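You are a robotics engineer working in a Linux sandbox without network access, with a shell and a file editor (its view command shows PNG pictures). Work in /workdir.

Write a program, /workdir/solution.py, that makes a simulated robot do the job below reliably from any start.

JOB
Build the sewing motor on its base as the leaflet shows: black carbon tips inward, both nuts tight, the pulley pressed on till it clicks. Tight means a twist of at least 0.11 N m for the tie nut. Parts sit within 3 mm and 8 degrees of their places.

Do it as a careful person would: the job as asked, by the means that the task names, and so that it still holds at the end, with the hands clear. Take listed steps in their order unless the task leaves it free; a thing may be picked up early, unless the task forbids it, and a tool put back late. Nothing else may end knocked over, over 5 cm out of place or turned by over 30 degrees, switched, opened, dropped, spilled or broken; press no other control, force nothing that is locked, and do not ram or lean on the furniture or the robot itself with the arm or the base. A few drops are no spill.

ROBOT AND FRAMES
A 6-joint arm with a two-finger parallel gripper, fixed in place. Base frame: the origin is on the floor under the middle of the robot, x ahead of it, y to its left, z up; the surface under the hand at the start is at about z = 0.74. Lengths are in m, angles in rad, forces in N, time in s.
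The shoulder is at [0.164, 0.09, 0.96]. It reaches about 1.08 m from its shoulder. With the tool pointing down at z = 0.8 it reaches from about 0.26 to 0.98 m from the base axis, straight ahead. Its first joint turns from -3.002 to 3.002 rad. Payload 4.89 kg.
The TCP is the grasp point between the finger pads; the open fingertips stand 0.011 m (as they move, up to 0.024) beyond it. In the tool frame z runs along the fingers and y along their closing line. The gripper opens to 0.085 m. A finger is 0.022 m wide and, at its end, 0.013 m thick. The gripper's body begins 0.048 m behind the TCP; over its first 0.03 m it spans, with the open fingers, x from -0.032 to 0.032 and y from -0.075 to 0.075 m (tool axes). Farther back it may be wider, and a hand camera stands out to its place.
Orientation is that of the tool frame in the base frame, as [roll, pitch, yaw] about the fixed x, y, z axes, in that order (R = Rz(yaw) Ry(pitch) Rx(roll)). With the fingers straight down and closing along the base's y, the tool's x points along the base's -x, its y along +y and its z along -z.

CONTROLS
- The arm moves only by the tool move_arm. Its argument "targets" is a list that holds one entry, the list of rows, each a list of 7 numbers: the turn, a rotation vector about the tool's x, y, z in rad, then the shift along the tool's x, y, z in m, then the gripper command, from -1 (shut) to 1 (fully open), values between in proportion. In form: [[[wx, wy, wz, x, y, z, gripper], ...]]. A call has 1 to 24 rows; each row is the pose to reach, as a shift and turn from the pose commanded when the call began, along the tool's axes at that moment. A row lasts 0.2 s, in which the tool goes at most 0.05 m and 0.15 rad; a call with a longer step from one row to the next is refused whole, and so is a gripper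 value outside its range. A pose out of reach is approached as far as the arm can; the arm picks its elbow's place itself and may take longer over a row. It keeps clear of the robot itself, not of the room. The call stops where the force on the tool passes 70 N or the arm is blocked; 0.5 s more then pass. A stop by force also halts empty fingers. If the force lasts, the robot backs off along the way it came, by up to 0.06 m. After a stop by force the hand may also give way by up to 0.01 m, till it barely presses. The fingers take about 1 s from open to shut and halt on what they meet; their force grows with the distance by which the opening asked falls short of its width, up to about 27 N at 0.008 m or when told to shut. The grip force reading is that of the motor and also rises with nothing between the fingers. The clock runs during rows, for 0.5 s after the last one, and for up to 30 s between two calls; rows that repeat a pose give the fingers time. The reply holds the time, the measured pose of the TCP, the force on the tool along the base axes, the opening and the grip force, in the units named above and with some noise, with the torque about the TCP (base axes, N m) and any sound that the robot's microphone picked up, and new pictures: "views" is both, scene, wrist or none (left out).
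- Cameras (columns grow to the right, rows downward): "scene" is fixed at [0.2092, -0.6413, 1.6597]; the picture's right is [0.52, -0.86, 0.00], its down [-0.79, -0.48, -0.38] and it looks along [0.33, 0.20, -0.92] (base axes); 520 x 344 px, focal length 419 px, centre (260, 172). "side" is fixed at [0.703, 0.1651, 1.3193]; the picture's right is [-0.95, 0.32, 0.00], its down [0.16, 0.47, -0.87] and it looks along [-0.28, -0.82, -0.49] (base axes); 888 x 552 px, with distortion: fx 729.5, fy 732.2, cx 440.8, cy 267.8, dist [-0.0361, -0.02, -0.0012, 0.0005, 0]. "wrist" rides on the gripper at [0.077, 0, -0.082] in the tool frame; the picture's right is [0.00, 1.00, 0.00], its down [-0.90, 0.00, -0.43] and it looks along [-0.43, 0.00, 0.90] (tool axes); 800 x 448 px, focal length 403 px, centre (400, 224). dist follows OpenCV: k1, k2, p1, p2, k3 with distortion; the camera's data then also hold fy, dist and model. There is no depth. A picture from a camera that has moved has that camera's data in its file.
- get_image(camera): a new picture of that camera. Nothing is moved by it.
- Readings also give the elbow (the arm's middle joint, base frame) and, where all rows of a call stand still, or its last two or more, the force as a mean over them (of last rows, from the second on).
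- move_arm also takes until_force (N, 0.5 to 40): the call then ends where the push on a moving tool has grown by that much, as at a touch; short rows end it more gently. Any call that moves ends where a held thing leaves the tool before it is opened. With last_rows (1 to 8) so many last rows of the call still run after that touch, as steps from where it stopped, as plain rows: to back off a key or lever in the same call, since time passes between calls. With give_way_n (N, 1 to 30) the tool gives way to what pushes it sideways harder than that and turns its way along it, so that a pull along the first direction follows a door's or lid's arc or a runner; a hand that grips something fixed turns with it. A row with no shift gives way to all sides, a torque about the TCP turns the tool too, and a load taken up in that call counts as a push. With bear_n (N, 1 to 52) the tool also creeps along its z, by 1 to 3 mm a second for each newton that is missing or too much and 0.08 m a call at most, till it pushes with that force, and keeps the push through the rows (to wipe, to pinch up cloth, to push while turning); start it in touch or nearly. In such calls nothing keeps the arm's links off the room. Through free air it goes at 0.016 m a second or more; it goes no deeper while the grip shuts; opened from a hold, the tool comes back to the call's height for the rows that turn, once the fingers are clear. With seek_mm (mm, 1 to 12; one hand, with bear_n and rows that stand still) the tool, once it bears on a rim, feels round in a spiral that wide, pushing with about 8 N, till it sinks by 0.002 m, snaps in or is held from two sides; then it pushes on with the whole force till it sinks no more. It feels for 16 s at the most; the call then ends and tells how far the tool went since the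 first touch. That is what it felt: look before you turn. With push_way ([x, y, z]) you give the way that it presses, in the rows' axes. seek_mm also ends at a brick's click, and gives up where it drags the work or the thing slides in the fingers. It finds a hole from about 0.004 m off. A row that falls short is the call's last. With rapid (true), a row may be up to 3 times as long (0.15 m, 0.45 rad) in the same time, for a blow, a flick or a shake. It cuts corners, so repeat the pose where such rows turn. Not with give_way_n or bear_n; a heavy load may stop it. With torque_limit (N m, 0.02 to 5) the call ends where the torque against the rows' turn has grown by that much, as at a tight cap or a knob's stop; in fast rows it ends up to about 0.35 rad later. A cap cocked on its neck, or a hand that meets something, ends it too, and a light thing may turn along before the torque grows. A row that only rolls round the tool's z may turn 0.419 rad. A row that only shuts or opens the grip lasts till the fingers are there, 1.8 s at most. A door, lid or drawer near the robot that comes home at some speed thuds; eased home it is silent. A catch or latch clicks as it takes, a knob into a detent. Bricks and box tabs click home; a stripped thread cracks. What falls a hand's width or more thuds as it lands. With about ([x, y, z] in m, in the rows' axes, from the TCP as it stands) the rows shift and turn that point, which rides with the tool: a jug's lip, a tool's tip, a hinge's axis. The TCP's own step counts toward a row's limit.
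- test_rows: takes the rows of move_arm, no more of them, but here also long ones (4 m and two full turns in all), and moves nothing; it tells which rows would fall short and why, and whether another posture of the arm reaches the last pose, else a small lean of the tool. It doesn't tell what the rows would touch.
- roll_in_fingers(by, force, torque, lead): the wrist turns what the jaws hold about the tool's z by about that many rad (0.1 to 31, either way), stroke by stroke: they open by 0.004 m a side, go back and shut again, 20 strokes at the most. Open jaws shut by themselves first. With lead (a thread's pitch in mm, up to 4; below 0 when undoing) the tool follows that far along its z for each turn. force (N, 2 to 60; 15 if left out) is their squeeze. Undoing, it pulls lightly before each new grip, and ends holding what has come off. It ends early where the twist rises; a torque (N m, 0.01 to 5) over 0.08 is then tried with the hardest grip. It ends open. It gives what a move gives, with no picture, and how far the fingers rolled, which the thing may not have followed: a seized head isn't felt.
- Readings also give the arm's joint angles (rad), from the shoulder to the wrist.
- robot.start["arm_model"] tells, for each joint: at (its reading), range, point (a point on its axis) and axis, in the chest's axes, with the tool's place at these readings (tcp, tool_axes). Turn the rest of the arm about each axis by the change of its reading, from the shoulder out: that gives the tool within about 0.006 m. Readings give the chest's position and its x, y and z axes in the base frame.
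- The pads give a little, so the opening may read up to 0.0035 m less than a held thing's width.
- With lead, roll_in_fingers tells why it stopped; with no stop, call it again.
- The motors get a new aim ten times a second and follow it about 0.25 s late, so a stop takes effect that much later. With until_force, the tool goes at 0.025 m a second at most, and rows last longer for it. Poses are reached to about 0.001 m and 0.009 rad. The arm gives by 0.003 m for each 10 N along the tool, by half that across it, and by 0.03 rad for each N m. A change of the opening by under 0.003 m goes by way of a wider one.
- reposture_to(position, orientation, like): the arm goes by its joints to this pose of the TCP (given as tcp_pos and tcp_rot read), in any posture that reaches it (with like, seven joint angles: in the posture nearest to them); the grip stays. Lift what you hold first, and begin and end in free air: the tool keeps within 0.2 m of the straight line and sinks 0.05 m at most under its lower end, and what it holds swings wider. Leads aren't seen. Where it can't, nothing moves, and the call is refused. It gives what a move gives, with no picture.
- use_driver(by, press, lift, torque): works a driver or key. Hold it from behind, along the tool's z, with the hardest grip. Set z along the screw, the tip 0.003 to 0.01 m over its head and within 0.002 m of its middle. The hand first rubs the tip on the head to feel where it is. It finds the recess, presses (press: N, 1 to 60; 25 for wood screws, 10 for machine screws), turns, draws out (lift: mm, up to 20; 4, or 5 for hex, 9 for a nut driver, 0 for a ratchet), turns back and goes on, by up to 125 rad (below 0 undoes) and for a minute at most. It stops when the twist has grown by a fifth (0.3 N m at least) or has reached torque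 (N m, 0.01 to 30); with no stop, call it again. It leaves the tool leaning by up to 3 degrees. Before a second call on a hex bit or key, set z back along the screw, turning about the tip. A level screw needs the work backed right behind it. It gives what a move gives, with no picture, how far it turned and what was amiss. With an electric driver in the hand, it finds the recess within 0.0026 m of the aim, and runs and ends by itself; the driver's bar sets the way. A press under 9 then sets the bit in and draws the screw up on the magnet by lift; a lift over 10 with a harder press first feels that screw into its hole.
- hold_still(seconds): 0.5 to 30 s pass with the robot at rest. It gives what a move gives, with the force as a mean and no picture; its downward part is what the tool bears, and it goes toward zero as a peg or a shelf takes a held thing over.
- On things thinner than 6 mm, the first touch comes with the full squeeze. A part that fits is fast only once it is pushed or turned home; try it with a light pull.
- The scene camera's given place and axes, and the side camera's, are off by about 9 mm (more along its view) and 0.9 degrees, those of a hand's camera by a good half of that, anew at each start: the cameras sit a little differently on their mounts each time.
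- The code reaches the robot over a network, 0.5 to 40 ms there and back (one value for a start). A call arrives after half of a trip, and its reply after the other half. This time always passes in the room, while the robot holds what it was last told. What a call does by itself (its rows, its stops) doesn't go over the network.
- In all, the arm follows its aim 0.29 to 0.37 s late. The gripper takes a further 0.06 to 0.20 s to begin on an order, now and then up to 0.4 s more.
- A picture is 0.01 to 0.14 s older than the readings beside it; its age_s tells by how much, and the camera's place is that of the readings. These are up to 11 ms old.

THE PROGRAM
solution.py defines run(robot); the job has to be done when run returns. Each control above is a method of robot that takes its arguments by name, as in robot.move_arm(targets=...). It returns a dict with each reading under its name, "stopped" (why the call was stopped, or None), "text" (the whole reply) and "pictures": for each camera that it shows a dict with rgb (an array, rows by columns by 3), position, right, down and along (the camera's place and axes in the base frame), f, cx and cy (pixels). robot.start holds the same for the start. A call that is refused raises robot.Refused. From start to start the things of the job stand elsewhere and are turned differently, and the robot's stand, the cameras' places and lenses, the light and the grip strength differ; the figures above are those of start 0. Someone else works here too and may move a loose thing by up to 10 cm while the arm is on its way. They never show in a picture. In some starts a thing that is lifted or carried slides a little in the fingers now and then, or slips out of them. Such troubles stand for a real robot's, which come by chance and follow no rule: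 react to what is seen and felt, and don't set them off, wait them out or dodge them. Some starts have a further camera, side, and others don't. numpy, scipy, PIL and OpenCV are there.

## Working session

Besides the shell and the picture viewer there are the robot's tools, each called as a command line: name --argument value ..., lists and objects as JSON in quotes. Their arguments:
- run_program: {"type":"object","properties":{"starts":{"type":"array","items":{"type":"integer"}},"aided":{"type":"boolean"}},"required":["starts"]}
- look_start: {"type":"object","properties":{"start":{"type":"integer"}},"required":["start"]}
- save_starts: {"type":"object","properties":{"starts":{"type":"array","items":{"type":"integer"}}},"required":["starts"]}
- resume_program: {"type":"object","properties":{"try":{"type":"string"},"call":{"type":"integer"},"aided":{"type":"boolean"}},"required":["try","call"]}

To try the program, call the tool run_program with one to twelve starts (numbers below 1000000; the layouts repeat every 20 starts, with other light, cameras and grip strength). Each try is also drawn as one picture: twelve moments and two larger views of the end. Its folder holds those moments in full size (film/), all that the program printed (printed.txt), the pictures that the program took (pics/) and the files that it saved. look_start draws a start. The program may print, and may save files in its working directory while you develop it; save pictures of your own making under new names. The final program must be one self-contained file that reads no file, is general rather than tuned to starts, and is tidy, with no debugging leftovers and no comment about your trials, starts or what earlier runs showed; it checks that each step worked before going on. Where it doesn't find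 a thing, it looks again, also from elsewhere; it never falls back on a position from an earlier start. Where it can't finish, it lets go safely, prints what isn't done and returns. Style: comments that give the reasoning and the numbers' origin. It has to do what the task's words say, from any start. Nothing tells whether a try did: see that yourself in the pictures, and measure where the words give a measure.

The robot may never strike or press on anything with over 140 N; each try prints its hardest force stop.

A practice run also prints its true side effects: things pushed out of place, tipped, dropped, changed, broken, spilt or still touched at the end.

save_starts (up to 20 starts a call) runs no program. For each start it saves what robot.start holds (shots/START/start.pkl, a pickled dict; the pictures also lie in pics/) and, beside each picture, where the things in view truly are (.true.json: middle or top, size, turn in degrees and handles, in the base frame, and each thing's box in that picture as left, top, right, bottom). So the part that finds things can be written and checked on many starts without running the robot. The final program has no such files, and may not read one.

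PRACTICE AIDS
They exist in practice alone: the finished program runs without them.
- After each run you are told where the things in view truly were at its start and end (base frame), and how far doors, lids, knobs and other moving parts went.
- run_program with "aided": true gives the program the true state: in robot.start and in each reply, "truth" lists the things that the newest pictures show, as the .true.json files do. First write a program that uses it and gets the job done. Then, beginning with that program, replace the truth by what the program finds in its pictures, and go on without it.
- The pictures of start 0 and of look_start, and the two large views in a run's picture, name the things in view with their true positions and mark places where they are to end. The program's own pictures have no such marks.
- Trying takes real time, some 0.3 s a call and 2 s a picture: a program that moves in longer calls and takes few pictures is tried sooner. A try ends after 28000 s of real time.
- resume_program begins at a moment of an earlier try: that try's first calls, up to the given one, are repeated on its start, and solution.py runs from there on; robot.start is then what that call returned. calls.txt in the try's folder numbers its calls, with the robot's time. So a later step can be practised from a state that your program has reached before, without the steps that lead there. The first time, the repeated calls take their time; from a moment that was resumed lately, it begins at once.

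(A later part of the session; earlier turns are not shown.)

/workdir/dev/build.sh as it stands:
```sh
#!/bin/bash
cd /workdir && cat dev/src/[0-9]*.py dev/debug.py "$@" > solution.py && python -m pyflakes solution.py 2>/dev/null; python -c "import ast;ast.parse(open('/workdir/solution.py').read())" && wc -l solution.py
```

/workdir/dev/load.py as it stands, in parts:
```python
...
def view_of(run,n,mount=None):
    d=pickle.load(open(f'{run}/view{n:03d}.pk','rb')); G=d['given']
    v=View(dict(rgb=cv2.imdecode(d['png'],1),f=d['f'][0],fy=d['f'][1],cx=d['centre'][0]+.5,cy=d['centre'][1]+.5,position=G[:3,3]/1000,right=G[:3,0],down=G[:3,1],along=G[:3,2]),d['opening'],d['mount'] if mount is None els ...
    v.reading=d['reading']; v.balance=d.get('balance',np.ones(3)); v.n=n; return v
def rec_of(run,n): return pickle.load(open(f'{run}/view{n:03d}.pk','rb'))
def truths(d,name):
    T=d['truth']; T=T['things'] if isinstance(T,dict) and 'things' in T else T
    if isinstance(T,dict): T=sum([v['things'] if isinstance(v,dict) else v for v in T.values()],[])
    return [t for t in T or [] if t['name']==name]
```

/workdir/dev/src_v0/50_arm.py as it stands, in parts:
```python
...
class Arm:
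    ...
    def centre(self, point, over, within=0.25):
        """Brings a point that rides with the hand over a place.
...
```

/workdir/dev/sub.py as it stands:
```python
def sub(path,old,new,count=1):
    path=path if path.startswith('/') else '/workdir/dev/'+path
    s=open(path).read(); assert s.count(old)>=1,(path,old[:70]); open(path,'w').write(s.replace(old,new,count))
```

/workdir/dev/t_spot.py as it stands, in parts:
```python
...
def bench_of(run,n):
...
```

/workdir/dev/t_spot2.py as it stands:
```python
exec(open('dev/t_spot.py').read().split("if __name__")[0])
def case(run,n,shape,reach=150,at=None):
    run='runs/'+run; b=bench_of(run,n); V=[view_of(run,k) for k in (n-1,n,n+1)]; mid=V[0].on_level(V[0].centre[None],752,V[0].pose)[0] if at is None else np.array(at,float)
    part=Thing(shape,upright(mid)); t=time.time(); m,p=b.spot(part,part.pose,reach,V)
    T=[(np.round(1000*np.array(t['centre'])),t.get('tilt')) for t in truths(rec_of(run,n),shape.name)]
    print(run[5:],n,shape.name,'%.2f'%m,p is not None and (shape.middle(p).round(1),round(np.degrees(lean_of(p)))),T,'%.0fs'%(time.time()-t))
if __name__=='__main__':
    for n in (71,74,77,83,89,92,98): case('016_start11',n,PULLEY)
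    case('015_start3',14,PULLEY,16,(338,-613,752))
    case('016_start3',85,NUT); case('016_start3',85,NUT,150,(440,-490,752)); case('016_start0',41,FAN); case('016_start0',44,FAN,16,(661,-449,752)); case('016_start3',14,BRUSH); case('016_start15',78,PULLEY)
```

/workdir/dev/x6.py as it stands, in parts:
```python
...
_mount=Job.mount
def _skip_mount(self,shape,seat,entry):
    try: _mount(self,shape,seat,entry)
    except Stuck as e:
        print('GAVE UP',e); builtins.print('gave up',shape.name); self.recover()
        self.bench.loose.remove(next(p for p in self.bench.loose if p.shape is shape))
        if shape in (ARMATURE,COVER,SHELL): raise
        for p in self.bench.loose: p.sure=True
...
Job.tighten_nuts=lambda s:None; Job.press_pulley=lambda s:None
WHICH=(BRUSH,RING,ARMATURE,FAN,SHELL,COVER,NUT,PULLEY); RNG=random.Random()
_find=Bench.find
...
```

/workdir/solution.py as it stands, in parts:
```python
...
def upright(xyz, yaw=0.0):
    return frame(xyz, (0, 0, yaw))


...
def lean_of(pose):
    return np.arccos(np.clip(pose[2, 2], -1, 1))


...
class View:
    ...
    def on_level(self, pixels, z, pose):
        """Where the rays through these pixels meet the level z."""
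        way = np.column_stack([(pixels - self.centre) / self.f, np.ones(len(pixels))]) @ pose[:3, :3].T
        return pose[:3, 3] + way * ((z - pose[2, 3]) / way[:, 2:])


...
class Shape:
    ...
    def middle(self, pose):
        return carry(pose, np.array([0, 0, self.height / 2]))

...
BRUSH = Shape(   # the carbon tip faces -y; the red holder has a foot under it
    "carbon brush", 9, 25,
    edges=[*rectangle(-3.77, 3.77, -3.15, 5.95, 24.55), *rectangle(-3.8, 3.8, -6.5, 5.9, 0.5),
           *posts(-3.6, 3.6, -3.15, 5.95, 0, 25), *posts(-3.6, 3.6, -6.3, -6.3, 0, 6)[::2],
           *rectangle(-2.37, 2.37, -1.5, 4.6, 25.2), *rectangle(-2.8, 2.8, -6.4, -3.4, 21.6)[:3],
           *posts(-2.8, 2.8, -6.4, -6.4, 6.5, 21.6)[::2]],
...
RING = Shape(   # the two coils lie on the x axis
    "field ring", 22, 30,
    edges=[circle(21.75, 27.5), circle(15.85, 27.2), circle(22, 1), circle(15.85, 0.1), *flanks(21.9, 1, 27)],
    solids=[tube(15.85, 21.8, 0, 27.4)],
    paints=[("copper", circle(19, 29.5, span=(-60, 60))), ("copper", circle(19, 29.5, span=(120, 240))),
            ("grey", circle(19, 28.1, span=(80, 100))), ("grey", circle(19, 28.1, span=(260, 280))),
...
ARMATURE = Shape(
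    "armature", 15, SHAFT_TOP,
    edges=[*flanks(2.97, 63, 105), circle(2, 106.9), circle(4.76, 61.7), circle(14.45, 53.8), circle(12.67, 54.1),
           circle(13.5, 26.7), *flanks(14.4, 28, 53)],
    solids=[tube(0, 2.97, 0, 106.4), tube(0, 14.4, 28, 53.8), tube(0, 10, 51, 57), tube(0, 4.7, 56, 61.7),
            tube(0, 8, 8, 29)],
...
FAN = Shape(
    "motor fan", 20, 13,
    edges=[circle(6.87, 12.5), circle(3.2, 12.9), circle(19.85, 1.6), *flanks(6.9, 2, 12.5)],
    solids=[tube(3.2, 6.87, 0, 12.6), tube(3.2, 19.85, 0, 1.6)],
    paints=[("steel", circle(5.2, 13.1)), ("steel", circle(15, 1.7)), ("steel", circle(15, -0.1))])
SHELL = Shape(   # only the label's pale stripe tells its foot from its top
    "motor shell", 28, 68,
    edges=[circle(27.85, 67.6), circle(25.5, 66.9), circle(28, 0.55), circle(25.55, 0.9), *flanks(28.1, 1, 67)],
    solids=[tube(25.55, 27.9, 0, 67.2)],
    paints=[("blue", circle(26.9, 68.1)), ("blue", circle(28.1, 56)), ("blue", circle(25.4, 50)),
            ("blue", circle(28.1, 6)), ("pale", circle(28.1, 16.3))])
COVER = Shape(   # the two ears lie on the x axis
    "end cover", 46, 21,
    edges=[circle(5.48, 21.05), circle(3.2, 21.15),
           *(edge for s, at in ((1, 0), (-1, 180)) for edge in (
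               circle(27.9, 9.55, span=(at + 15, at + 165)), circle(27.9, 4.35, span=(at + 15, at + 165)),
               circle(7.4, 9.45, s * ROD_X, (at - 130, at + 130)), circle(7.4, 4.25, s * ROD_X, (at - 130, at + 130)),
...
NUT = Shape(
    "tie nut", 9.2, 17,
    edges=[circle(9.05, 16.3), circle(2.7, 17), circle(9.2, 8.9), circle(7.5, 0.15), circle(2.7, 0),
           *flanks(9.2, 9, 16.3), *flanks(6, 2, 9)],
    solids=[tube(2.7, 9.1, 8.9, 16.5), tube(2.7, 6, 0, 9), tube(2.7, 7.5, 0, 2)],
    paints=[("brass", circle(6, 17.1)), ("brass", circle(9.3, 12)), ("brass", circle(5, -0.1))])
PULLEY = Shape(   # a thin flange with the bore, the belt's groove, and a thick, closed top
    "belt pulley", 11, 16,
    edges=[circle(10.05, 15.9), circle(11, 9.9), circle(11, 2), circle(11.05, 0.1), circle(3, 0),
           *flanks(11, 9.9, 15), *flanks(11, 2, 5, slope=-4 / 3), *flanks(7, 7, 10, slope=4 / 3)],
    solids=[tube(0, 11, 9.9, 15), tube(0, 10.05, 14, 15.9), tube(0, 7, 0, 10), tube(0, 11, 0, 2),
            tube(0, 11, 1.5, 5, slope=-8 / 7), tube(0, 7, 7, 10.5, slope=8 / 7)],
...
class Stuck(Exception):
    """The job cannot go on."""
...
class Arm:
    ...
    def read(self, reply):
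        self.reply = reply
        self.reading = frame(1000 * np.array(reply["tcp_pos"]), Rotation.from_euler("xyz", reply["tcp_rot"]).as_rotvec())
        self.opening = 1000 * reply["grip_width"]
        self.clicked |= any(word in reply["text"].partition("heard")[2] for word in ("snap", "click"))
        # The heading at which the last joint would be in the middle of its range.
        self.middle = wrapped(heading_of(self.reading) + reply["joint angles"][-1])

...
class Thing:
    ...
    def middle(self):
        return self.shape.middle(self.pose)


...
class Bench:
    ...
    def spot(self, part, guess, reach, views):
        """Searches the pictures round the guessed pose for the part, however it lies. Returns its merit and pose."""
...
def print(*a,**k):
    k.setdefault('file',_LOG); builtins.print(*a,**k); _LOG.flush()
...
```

run_program --starts '[20,21,22,24,26,28,29,30,31,34,37,38]' --aided true

```text
start 20: the program ran to its end; ended at 1976 s after 742 calls; force stops 0; side effects: none; picture: runs/017_start20/film.png
truly, at the start (base frame, m): motor base middle [0.647, -0.435, 0.798], turned -122.0 degrees; carbon brush middle [0.446, -0.455, 0.758], turned -135.0 degrees; carbon brush middle [0.413, -0.489, 0.758], turned -135.0 degrees; field ring middle [0.548, -0.576, 0.761], turned 45.0 degrees; armature middle [0.485, -0.64, 0.799], turned 45.0 degrees; motor fan middle [0.488, -0.517, 0.752], turned 45.0 degrees; motor shell middle [0.425, -0.701, 0.78], turned -135.0 degrees; end cover middle [0.424, -0.588, 0.756], turned 45.0 degrees; tie nut middle [0.359, -0.544, 0.754], turned 45.0 degrees; tie nut middle [0.317, -0.587, 0.754], turned 45.0 degrees; belt pulley middle [0.358, -0.649, 0.754], turned 45.0 degrees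; motor parts tray middle [0.437, -0.586, 0.754], turned -135.0 degrees
truly, at the end (base frame, m): motor base middle [0.647, -0.435, 0.798], turned -122.0 degrees; carbon brush middle [0.634, -0.427, 0.773], turned 58.0 degrees; carbon brush middle [0.659, -0.443, 0.773], turned -123.0 degrees; field ring middle [0.646, -0.436, 0.804], turned 57.0 degrees; armature middle [0.647, -0.435, 0.814], turned 123.0 degrees; motor fan middle [0.647, -0.435, 0.829], turned 2.0 degrees; motor shell middle [0.647, -0.435, 0.804], turned 162.0 degrees; end cover middle [0.647, -0.436, 0.844], turned 58.0 degrees; tie nut middle [0.667, -0.403, 0.857], turned -62.0 degrees; tie nut middle [0.627, -0.467, 0.857], turned -50.0 degrees; belt pulley middle [0.647, -0.435, 0.864], turned 110.0 degrees; leaflet middle [0.796, -0.646, 0.873], turned -123.0 degrees; motor parts tray middle [0.438, -0.586, 0.754], turned -135.0 degrees; yellow t-shirt middle [0.994, -0.359, 0.777]
built 10

start 21: the program ran to its end; ended at 1662 s after 666 calls; force stops 0; side effects: none; picture: runs/017_start21/film.png
truly, at the start (base frame, m): motor base middle [0.624, -0.426, 0.798], turned -155.0 degrees; carbon brush middle [0.45, -0.463, 0.758], turned -134.0 degrees; carbon brush middle [0.417, -0.498, 0.758], turned -134.0 degrees; field ring middle [0.553, -0.583, 0.761], turned 46.0 degrees; armature middle [0.491, -0.648, 0.799], turned 46.0 degrees; motor fan middle [0.492, -0.525, 0.752], turned 46.0 degrees; motor shell middle [0.432, -0.709, 0.78], turned -134.0 degrees; end cover middle [0.429, -0.596, 0.756], turned 46.0 degrees; tie nut middle [0.364, -0.553, 0.754], turned 46.0 degrees; tie nut middle [0.322, -0.597, 0.754], turned 46.0 degrees;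 belt pulley middle [0.364, -0.658, 0.754], turned 46.0 degrees
truly, at the end (base frame, m): motor base middle [0.624, -0.426, 0.798], turned -155.0 degrees; carbon brush middle [0.618, -0.412, 0.773], turned 25.0 degrees; carbon brush middle [0.63, -0.439, 0.773], turned -155.0 degrees; field ring middle [0.624, -0.426, 0.804], turned 25.0 degrees; armature middle [0.624, -0.426, 0.814], turned -23.0 degrees; motor fan middle [0.624, -0.425, 0.829], turned -14.0 degrees; motor shell middle [0.625, -0.426, 0.804], turned 133.0 degrees; end cover middle [0.624, -0.426, 0.844], turned 25.0 degrees; tie nut middle [0.659, -0.41, 0.857], turned -124.0 degrees; tie nut middle [0.59, -0.442, 0.857], turned -53.0 degrees; belt pulley middle [0.624, -0.426, 0.864], turned -114.0 degrees; motor parts tray middle [0.442, -0.595, 0.754], turned -134.0 degrees; leaflet middle [0.702, -0.729, 0.873], turned -136.0 degrees; yellow t-shirt middle [0.994, -0.359, 0.777]
built 10

start 22: the program ran to its end; ended at 1316 s after 595 calls; force stops 0; side effects: motor cover was dropped, not set down; motor armature was dropped, not set down; motor shell was dropped, not set down; motor field was dropped, not set down; picture: runs/017_start22/film.png
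truly, at the start (base frame, m): motor base middle [0.586, -0.401, 0.798], turned -133.0 degrees; carbon brush middle [0.445, -0.46, 0.758], turned -135.0 degrees; carbon brush middle [0.412, -0.494, 0.758], turned -135.0 degrees; field ring middle [0.546, -0.581, 0.761], turned 45.0 degrees; armature middle [0.482, -0.645, 0.799], turned 45.0 degrees; motor fan middle [0.486, -0.522, 0.752], turned 45.0 degrees; motor shell middle [0.422, -0.705, 0.78], turned -135.0 degrees; end cover middle [0.422, -0.592, 0.756], turned 45.0 degrees; tie nut middle [0.357, -0.548, 0.754], turned 45.0 degrees; tie nut middle [0.315, -0.59, 0.754], turned 45.0 degrees; belt pulley middle [0.356, -0.653, 0.754], turned 45.0 degrees; motor parts tray middle [0.435, -0.59, 0.754], turned -135.0 degrees
truly, at the end (base frame, m): motor base middle [0.586, -0.401, 0.798], turned -133.0 degrees; carbon brush middle [0.575, -0.391, 0.773], turned 47.0 degrees; carbon brush middle [0.598, -0.412, 0.773], turned -133.0 degrees; field ring middle [0.587, -0.401, 0.804], turned 47.0 degrees; armature middle [0.587, -0.401, 0.814], turned 89.0 degrees; motor fan middle [0.586, -0.401, 0.829], turned -16.0 degrees; motor shell middle [0.587, -0.4, 0.804], turned 112.0 degrees; end cover middle [0.587, -0.401, 0.844], turned 47.0 degrees; tie nut middle [0.612, -0.373, 0.857], turned -77.0 degrees; tie nut middle [0.56, -0.428, 0.857], turned -57.0 degrees; belt pulley middle [0.587, -0.401, 0.864], turned 13.0 degrees; motor parts tray middle [0.435, -0.591, 0.754], turned -135.0 degrees; leaflet middle [0.719, -0.681, 0.873], turned -132.0 degrees
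built 10

start 24: the program ran to its end; ended at 1860 s after 684 calls; force stops 0; side effects: none; picture: runs/017_start24/film.png
truly, at the start (base frame, m): motor base middle [0.589, -0.428, 0.798], turned -132.0 degrees; carbon brush middle [0.438, -0.453, 0.758], turned -135.0 degrees; carbon brush middle [0.404, -0.487, 0.758], turned -135.0 degrees; field ring middle [0.538, -0.575, 0.761], turned 45.0 degrees; armature middle [0.474, -0.639, 0.799], turned 45.0 degrees; motor fan middle [0.479, -0.516, 0.752], turned 45.0 degrees; motor shell middle [0.414, -0.699, 0.78], turned -135.0 degrees; end cover middle [0.414, -0.585, 0.756], turned 45.0 degrees; tie nut middle [0.349, -0.541, 0.754], turned 45.0 degrees; tie nut middle [0.307, -0.584, 0.754], turned 45.0 degrees; belt pulley middle [0.348, -0.646, 0.754], turned 45.0 degrees; motor parts tray middle [0.427, -0.584, 0.754], turned -135.0 degrees
truly, at the end (base frame, m): motor base middle [0.589, -0.428, 0.798], turned -132.0 degrees; carbon brush middle [0.578, -0.418, 0.773], turned 48.0 degrees; carbon brush middle [0.6, -0.439, 0.773], turned -134.0 degrees; field ring middle [0.589, -0.428, 0.804], turned 46.0 degrees; armature middle [0.589, -0.428, 0.814], turned -122.0 degrees; motor fan middle [0.589, -0.429, 0.829], turned -29.0 degrees; motor shell middle [0.589, -0.429, 0.804], turned 93.0 degrees; end cover middle [0.59, -0.429, 0.844], turned 48.0 degrees; tie nut middle [0.615, -0.4, 0.857], turned -43.0 degrees; tie nut middle [0.563, -0.456, 0.857], turned -51.0 degrees; belt pulley middle [0.589, -0.428, 0.864], turned 6.0 degrees; motor parts tray middle [0.426, -0.584, 0.754], turned -135.0 degrees; leaflet middle [0.711, -0.718, 0.873], turned -134.0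 degrees
built 10

start 26: the program ran to its end; ended at 2015 s after 724 calls; force stops 0; side effects: motor cover was dropped, not set down; motor armature was dropped, not set down; motor shell was dropped, not set down; picture: runs/017_start26/film.png
truly, at the start (base frame, m): motor base middle [0.605, -0.384, 0.798], turned -154.0 degrees; carbon brush middle [0.449, -0.464, 0.758], turned -135.0 degrees; carbon brush middle [0.414, -0.497, 0.758], turned -135.0 degrees; field ring middle [0.548, -0.586, 0.761], turned 45.0 degrees; armature middle [0.484, -0.649, 0.799], turned 45.0 degrees; motor fan middle [0.489, -0.526, 0.752], turned 45.0 degrees; motor shell middle [0.423, -0.709, 0.78], turned -135.0 degrees; end cover middle [0.424, -0.596, 0.756], turned 45.0 degrees; tie nut middle [0.36, -0.551, 0.754], turned 45.0 degrees; tie nut middle [0.317, -0.594, 0.754], turned 45.0 degrees; belt pulley middle [0.357, -0.656, 0.754], turned 45.0 degrees
truly, at the end (base frame, m): motor base middle [0.603, -0.382, 0.798], turned -157.0 degrees; carbon brush middle [0.462, -0.482, 0.75], turned 108.0 degrees; carbon brush middle [0.609, -0.397, 0.773], turned -157.0 degrees; field ring middle [0.602, -0.382, 0.804], turned 24.0 degrees; armature middle [0.603, -0.382, 0.814], turned -26.0 degrees; motor fan middle [0.603, -0.382, 0.829], turned 137.0 degrees; motor shell middle [0.602, -0.383, 0.804], turned 86.0 degrees; end cover middle [0.603, -0.382, 0.844], turned 24.0 degrees; tie nut middle [0.638, -0.367, 0.857], turned 136.0 degrees; tie nut middle [0.568, -0.397, 0.857], turned -53.0 degrees; belt pulley middle [0.603, -0.382, 0.864], turned 119.0 degrees; motor parts tray middle [0.438, -0.594, 0.754], turned -135.0 degrees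; leaflet middle [0.703, -0.7, 0.873], turned -134.0 degrees; yellow t-shirt middle [0.994, -0.359, 0.777]
gave up carbon brush
built 9

start 28: the program ran to its end; ended at 1253 s after 547 calls; force stops 0; side effects: none; picture: runs/017_start28/film.png
truly, at the start (base frame, m): motor base middle [0.578, -0.381, 0.798], turned -170.0 degrees; carbon brush middle [0.445, -0.46, 0.758], turned -135.0 degrees; carbon brush middle [0.412, -0.494, 0.758], turned -135.0 degrees; field ring middle [0.546, -0.581, 0.761], turned 45.0 degrees; armature middle [0.482, -0.645, 0.799], turned 45.0 degrees; motor fan middle [0.486, -0.522, 0.752], turned 45.0 degrees; motor shell middle [0.422, -0.705, 0.78], turned -135.0 degrees; end cover middle [0.422, -0.592, 0.756], turned 45.0 degrees; tie nut middle [0.357, -0.548, 0.754], turned 45.0 degrees; tie nut middle [0.315, -0.59, 0.754], turned 45.0 degrees; belt pulley middle [0.356, -0.653, 0.754], turned 45.0 degrees; motor parts tray middle [0.435, -0.59, 0.754], turned -135.0 degrees
truly, at the end (base frame, m): motor base middle [0.578, -0.381, 0.798], turned -170.0 degrees; carbon brush middle [0.576, -0.366, 0.773], turned 12.0 degrees; carbon brush middle [0.581, -0.395, 0.773], turned -170.0 degrees; field ring middle [0.578, -0.381, 0.804], turned 9.0 degrees; armature middle [0.578, -0.381, 0.814], turned 30.0 degrees; motor fan middle [0.578, -0.381, 0.829], turned 117.0 degrees; motor shell middle [0.578, -0.381, 0.804], turned -61.0 degrees; end cover middle [0.578, -0.381, 0.844], turned 11.0 degrees; tie nut middle [0.541, -0.388, 0.857], turned 125.0 degrees; tie nut middle [0.615, -0.374, 0.857], turned 115.0 degrees; belt pulley middle [0.578, -0.381, 0.864], turned 120.0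 degrees; motor parts tray middle [0.435, -0.59, 0.754], turned -135.0 degrees; leaflet middle [0.772, -0.67, 0.873], turned -140.0 degrees
built 10

start 29: the program ran to its end; ended at 2196 s after 766 calls; force stops 0; side effects: motor cover was dropped, not set down; motor shell was dropped, not set down; motor armature was dropped, not set down; picture: runs/017_start29/film.png
truly, at the start (base frame, m): motor base middle [0.617, -0.416, 0.798], turned -151.0 degrees; carbon brush middle [0.445, -0.46, 0.758], turned -135.0 degrees; carbon brush middle [0.412, -0.494, 0.758], turned -135.0 degrees; field ring middle [0.546, -0.581, 0.761], turned 45.0 degrees; armature middle [0.482, -0.645, 0.799], turned 45.0 degrees; motor fan middle [0.486, -0.522, 0.752], turned 45.0 degrees; motor shell middle [0.422, -0.705, 0.78], turned -135.0 degrees; end cover middle [0.422, -0.592, 0.756], turned 45.0 degrees; tie nut middle [0.357, -0.548, 0.754], turned 45.0 degrees; tie nut middle [0.315, -0.59, 0.754], turned 45.0 degrees; belt pulley middle [0.356, -0.653, 0.754], turned 45.0 degrees; motor parts tray middle [0.435, -0.59, 0.754], turned -135.0 degrees
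truly, at the end (base frame, m): motor base middle [0.617, -0.416, 0.798], turned -151.0 degrees; carbon brush middle [0.624, -0.429, 0.773], turned -151.0 degrees; carbon brush middle [0.609, -0.402, 0.773], turned 29.0 degrees; field ring middle [0.617, -0.416, 0.804], turned 28.0 degrees; armature middle [0.616, -0.416, 0.814], turned -110.0 degrees; motor fan middle [0.616, -0.416, 0.829], turned -46.0 degrees; motor shell middle [0.617, -0.416, 0.804], turned 111.0 degrees; end cover middle [0.617, -0.416, 0.844], turned 28.0 degrees; tie nut middle [0.65, -0.398, 0.857], turned -75.0 degrees; tie nut middle [0.583, -0.434, 0.857], turned -74.0 degrees; belt pulley middle [0.616, -0.416, 0.864], turned 51.0 degrees; leaflet middle [0.694, -0.711, 0.873], turned -134.0 degrees; motor parts tray middle [0.434, -0.591, 0.754], turned -135.0 degrees; yellow t-shirt middle [0.994, -0.359, 0.777]
built 10

start 30: the program ran to its end; ended at 3233 s after 827 calls; force stops 0; side effects: none; picture: runs/017_start30/film.png
truly, at the start (base frame, m): motor base middle [0.621, -0.44, 0.798], turned -148.0 degrees; carbon brush middle [0.445, -0.46, 0.758], turned -135.0 degrees; carbon brush middle [0.412, -0.494, 0.758], turned -135.0 degrees; field ring middle [0.546, -0.581, 0.761], turned 45.0 degrees; armature middle [0.482, -0.645, 0.799], turned 45.0 degrees; motor fan middle [0.486, -0.522, 0.752], turned 45.0 degrees; motor shell middle [0.422, -0.705, 0.78], turned -135.0 degrees; end cover middle [0.422, -0.592, 0.756], turned 45.0 degrees; tie nut middle [0.357, -0.548, 0.754], turned 45.0 degrees; tie nut middle [0.315, -0.59, 0.754], turned 45.0 degrees; belt pulley middle [0.356, -0.653, 0.754], turned 45.0 degrees; motor parts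 tray middle [0.435, -0.59, 0.754], turned -135.0 degrees
truly, at the end (base frame, m): motor base middle [0.621, -0.44, 0.798], turned -148.0 degrees; carbon brush middle [0.613, -0.428, 0.773], turned 32.0 degrees; carbon brush middle [0.63, -0.453, 0.773], turned -148.0 degrees; field ring middle [0.621, -0.439, 0.804], turned 30.0 degrees; armature middle [0.545, -0.467, 0.754], turned 23.0 degrees; motor fan middle [0.486, -0.522, 0.752], turned 45.0 degrees; motor shell middle [0.422, -0.705, 0.78], turned -135.0 degrees; end cover middle [0.422, -0.592, 0.756], turned 45.0 degrees; tie nut middle [0.357, -0.548, 0.754], turned 45.0 degrees; tie nut middle [0.315, -0.59, 0.754], turned 45.0 degrees; belt pulley middle [0.356, -0.653, 0.754], turned 45.0 degrees; motor parts tray middle [0.435, -0.59, 0.754], turned -135.0 degrees; leaflet middle [0.778, -0.66, 0.873], turned -135.0 degrees
gave up armature
built 3

start 31: the program ran to its end; ended at 1572 s after 630 calls; force stops 0; side effects: none; picture: runs/017_start31/film.png
truly, at the start (base frame, m): motor base middle [0.611, -0.425, 0.798], turned -165.0 degrees; carbon brush middle [0.445, -0.46, 0.758], turned -135.0 degrees; carbon brush middle [0.411, -0.494, 0.758], turned -135.0 degrees; field ring middle [0.546, -0.581, 0.761], turned 45.0 degrees; armature middle [0.482, -0.645, 0.799], turned 45.0 degrees; motor fan middle [0.486, -0.522, 0.752], turned 45.0 degrees; motor shell middle [0.422, -0.705, 0.78], turned -135.0 degrees; end cover middle [0.422, -0.592, 0.756], turned 45.0 degrees; tie nut middle [0.357, -0.548, 0.754], turned 45.0 degrees; tie nut middle [0.315, -0.591, 0.754], turned 45.0 degrees; belt pulley middle [0.356, -0.653, 0.754], turned 45.0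 degrees
truly, at the end (base frame, m): motor base middle [0.611, -0.424, 0.798], turned -165.0 degrees; carbon brush middle [0.607, -0.409, 0.773], turned 16.0 degrees; carbon brush middle [0.615, -0.439, 0.773], turned -165.0 degrees; field ring middle [0.611, -0.424, 0.804], turned 15.0 degrees; armature middle [0.611, -0.425, 0.814], turned -155.0 degrees; motor fan middle [0.611, -0.425, 0.829], turned 121.0 degrees; motor shell middle [0.612, -0.425, 0.804], turned 137.0 degrees; end cover middle [0.611, -0.424, 0.844], turned 15.0 degrees; tie nut middle [0.574, -0.434, 0.857], turned 119.0 degrees; tie nut middle [0.648, -0.414, 0.857], turned 122.0 degrees; belt pulley middle [0.611, -0.425, 0.864], turned -99.0 degrees; leaflet middle [0.785, -0.642, 0.873], turned -140.0 degrees; motor parts tray middle [0.435, -0.59, 0.754], turned -135.0 degrees; yellow t-shirt middle [0.994, -0.359, 0.777]
built 10

start 34: the program ran to its end; ended at 1074 s after 318 calls; force stops 0; side effects: none; picture: runs/017_start34/film.png
truly, at the start (base frame, m): motor base middle [0.586, -0.397, 0.798], turned -146.0 degrees; carbon brush middle [0.445, -0.46, 0.758], turned -135.0 degrees; carbon brush middle [0.411, -0.494, 0.758], turned -135.0 degrees; field ring middle [0.546, -0.581, 0.761], turned 45.0 degrees; armature middle [0.482, -0.645, 0.799], turned 45.0 degrees; motor fan middle [0.486, -0.522, 0.752], turned 45.0 degrees; motor shell middle [0.422, -0.705, 0.78], turned -135.0 degrees; end cover middle [0.422, -0.592, 0.756], turned 45.0 degrees; tie nut middle [0.357, -0.548, 0.754], turned 45.0 degrees; tie nut middle [0.315, -0.591, 0.754], turned 45.0 degrees; belt pulley middle [0.356, -0.653, 0.754], turned 45.0 degrees
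truly, at the end (base frame, m): motor base middle [0.586, -0.397, 0.798], turned -146.0 degrees; carbon brush middle [0.594, -0.41, 0.773], turned -145.0 degrees; carbon brush middle [0.514, -0.436, 0.746], turned -179.0 degrees; field ring middle [0.586, -0.398, 0.804], turned 33.0 degrees; armature middle [0.696, -0.548, 0.755], turned 129.0 degrees; motor fan middle [0.486, -0.522, 0.752], turned 45.0 degrees; motor shell middle [0.422, -0.705, 0.78], turned -135.0 degrees; end cover middle [0.422, -0.592, 0.756], turned 45.0 degrees; tie nut middle [0.357, -0.548, 0.754], turned 45.0 degrees; tie nut middle [0.315, -0.591, 0.754], turned 45.0 degrees; belt pulley middle [0.356, -0.653, 0.754], turned 45.0 degrees; leaflet middle [0.792, -0.631, 0.873], turned -139.0 degrees; motor parts tray middle [0.435, -0.591, 0.754], turned -135.0 degrees; yellow t-shirt middle [0.994, -0.359, 0.777]
gave up carbon brush
gave up armature
built 2

start 37: the program ran to its end; ended at 1466 s after 454 calls; force stops 0; side effects: none; picture: runs/017_start37/film.png
truly, at the start (base frame, m): motor base middle [0.628, -0.412, 0.798], turned -105.0 degrees; carbon brush middle [0.445, -0.462, 0.758], turned -135.0 degrees; carbon brush middle [0.411, -0.495, 0.758], turned -135.0 degrees; field ring middle [0.546, -0.583, 0.761], turned 45.0 degrees; armature middle [0.482, -0.647, 0.799], turned 45.0 degrees; motor fan middle [0.486, -0.524, 0.752], turned 45.0 degrees; motor shell middle [0.422, -0.707, 0.78], turned -135.0 degrees; end cover middle [0.422, -0.594, 0.756], turned 45.0 degrees; tie nut middle [0.357, -0.55, 0.754], turned 45.0 degrees; tie nut middle [0.314, -0.592, 0.754], turned 45.0 degrees; belt pulley middle [0.355, -0.654, 0.754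], turned 45.0 degrees; motor parts tray middle [0.435, -0.592, 0.754], turned -135.0 degrees
truly, at the end (base frame, m): motor base middle [0.628, -0.412, 0.798], turned -105.0 degrees; carbon brush middle [0.614, -0.408, 0.773], turned 74.0 degrees; carbon brush middle [0.643, -0.416, 0.773], turned -106.0 degrees; field ring middle [0.629, -0.412, 0.804], turned 75.0 degrees; armature middle [0.478, -0.647, 0.799], turned 47.0 degrees; motor fan middle [0.486, -0.524, 0.752], turned 45.0 degrees; motor shell middle [0.422, -0.707, 0.78], turned -135.0 degrees; end cover middle [0.422, -0.594, 0.756], turned 45.0 degrees; tie nut middle [0.357, -0.55, 0.754], turned 45.0 degrees; tie nut middle [0.314, -0.592, 0.754], turned 45.0 degrees; belt pulley middle [0.355, -0.654, 0.754], turned 45.0 degrees; motor parts tray middle [0.435, -0.592, 0.754], turned -135.0 degrees; leaflet middle [0.721, -0.72, 0.873], turned -148.0 degrees; green long-sleeved top middle [0.424, -0.923, 0.769]
gave up armature
built 3

start 38: the program ran to its end; ended at 1657 s after 725 calls; force stops 0; side effects: none; picture: runs/017_start38/film.png
truly, at the start (base frame, m): motor base middle [0.61, -0.434, 0.798], turned -147.0 degrees; carbon brush middle [0.458, -0.474, 0.758], turned -138.0 degrees; carbon brush middle [0.422, -0.506, 0.758], turned -138.0 degrees; field ring middle [0.551, -0.601, 0.761], turned 42.0 degrees; armature middle [0.484, -0.661, 0.799], turned 42.0 degrees; motor fan middle [0.496, -0.538, 0.752], turned 42.0 degrees; motor shell middle [0.42, -0.717, 0.78], turned -138.0 degrees; end cover middle [0.427, -0.604, 0.756], turned 42.0 degrees; tie nut middle [0.365, -0.557, 0.754], turned 42.0 degrees; tie nut middle [0.32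, -0.597, 0.754], turned 42.0 degrees; belt pulley middle [0.357, -0.661, 0.754], turned 42.0 degrees
truly, at the end (base frame, m): motor base middle [0.61, -0.434, 0.798], turned -147.0 degrees; carbon brush middle [0.602, -0.422, 0.773], turned 33.0 degrees; carbon brush middle [0.618, -0.447, 0.773], turned -146.0 degrees; field ring middle [0.61, -0.435, 0.804], turned 34.0 degrees; armature middle [0.61, -0.435, 0.814], turned -78.0 degrees; motor fan middle [0.61, -0.435, 0.829], turned -79.0 degrees; motor shell middle [0.61, -0.435, 0.804], turned 69.0 degrees; end cover middle [0.61, -0.435, 0.844], turned 33.0 degrees; tie nut middle [0.578, -0.455, 0.857], turned -43.0 degrees; tie nut middle [0.642, -0.413, 0.857], turned -40.0 degrees; belt pulley middle [0.61, -0.435, 0.864], turned -43.0 degrees; leaflet middle [0.757, -0.659, 0.873], turned -133.0 degrees; motor parts tray middle [0.441, -0.604, 0.754], turned -138.0 degrees; yellow t-shirt middle [0.994, -0.359, 0.777]
built 10
```

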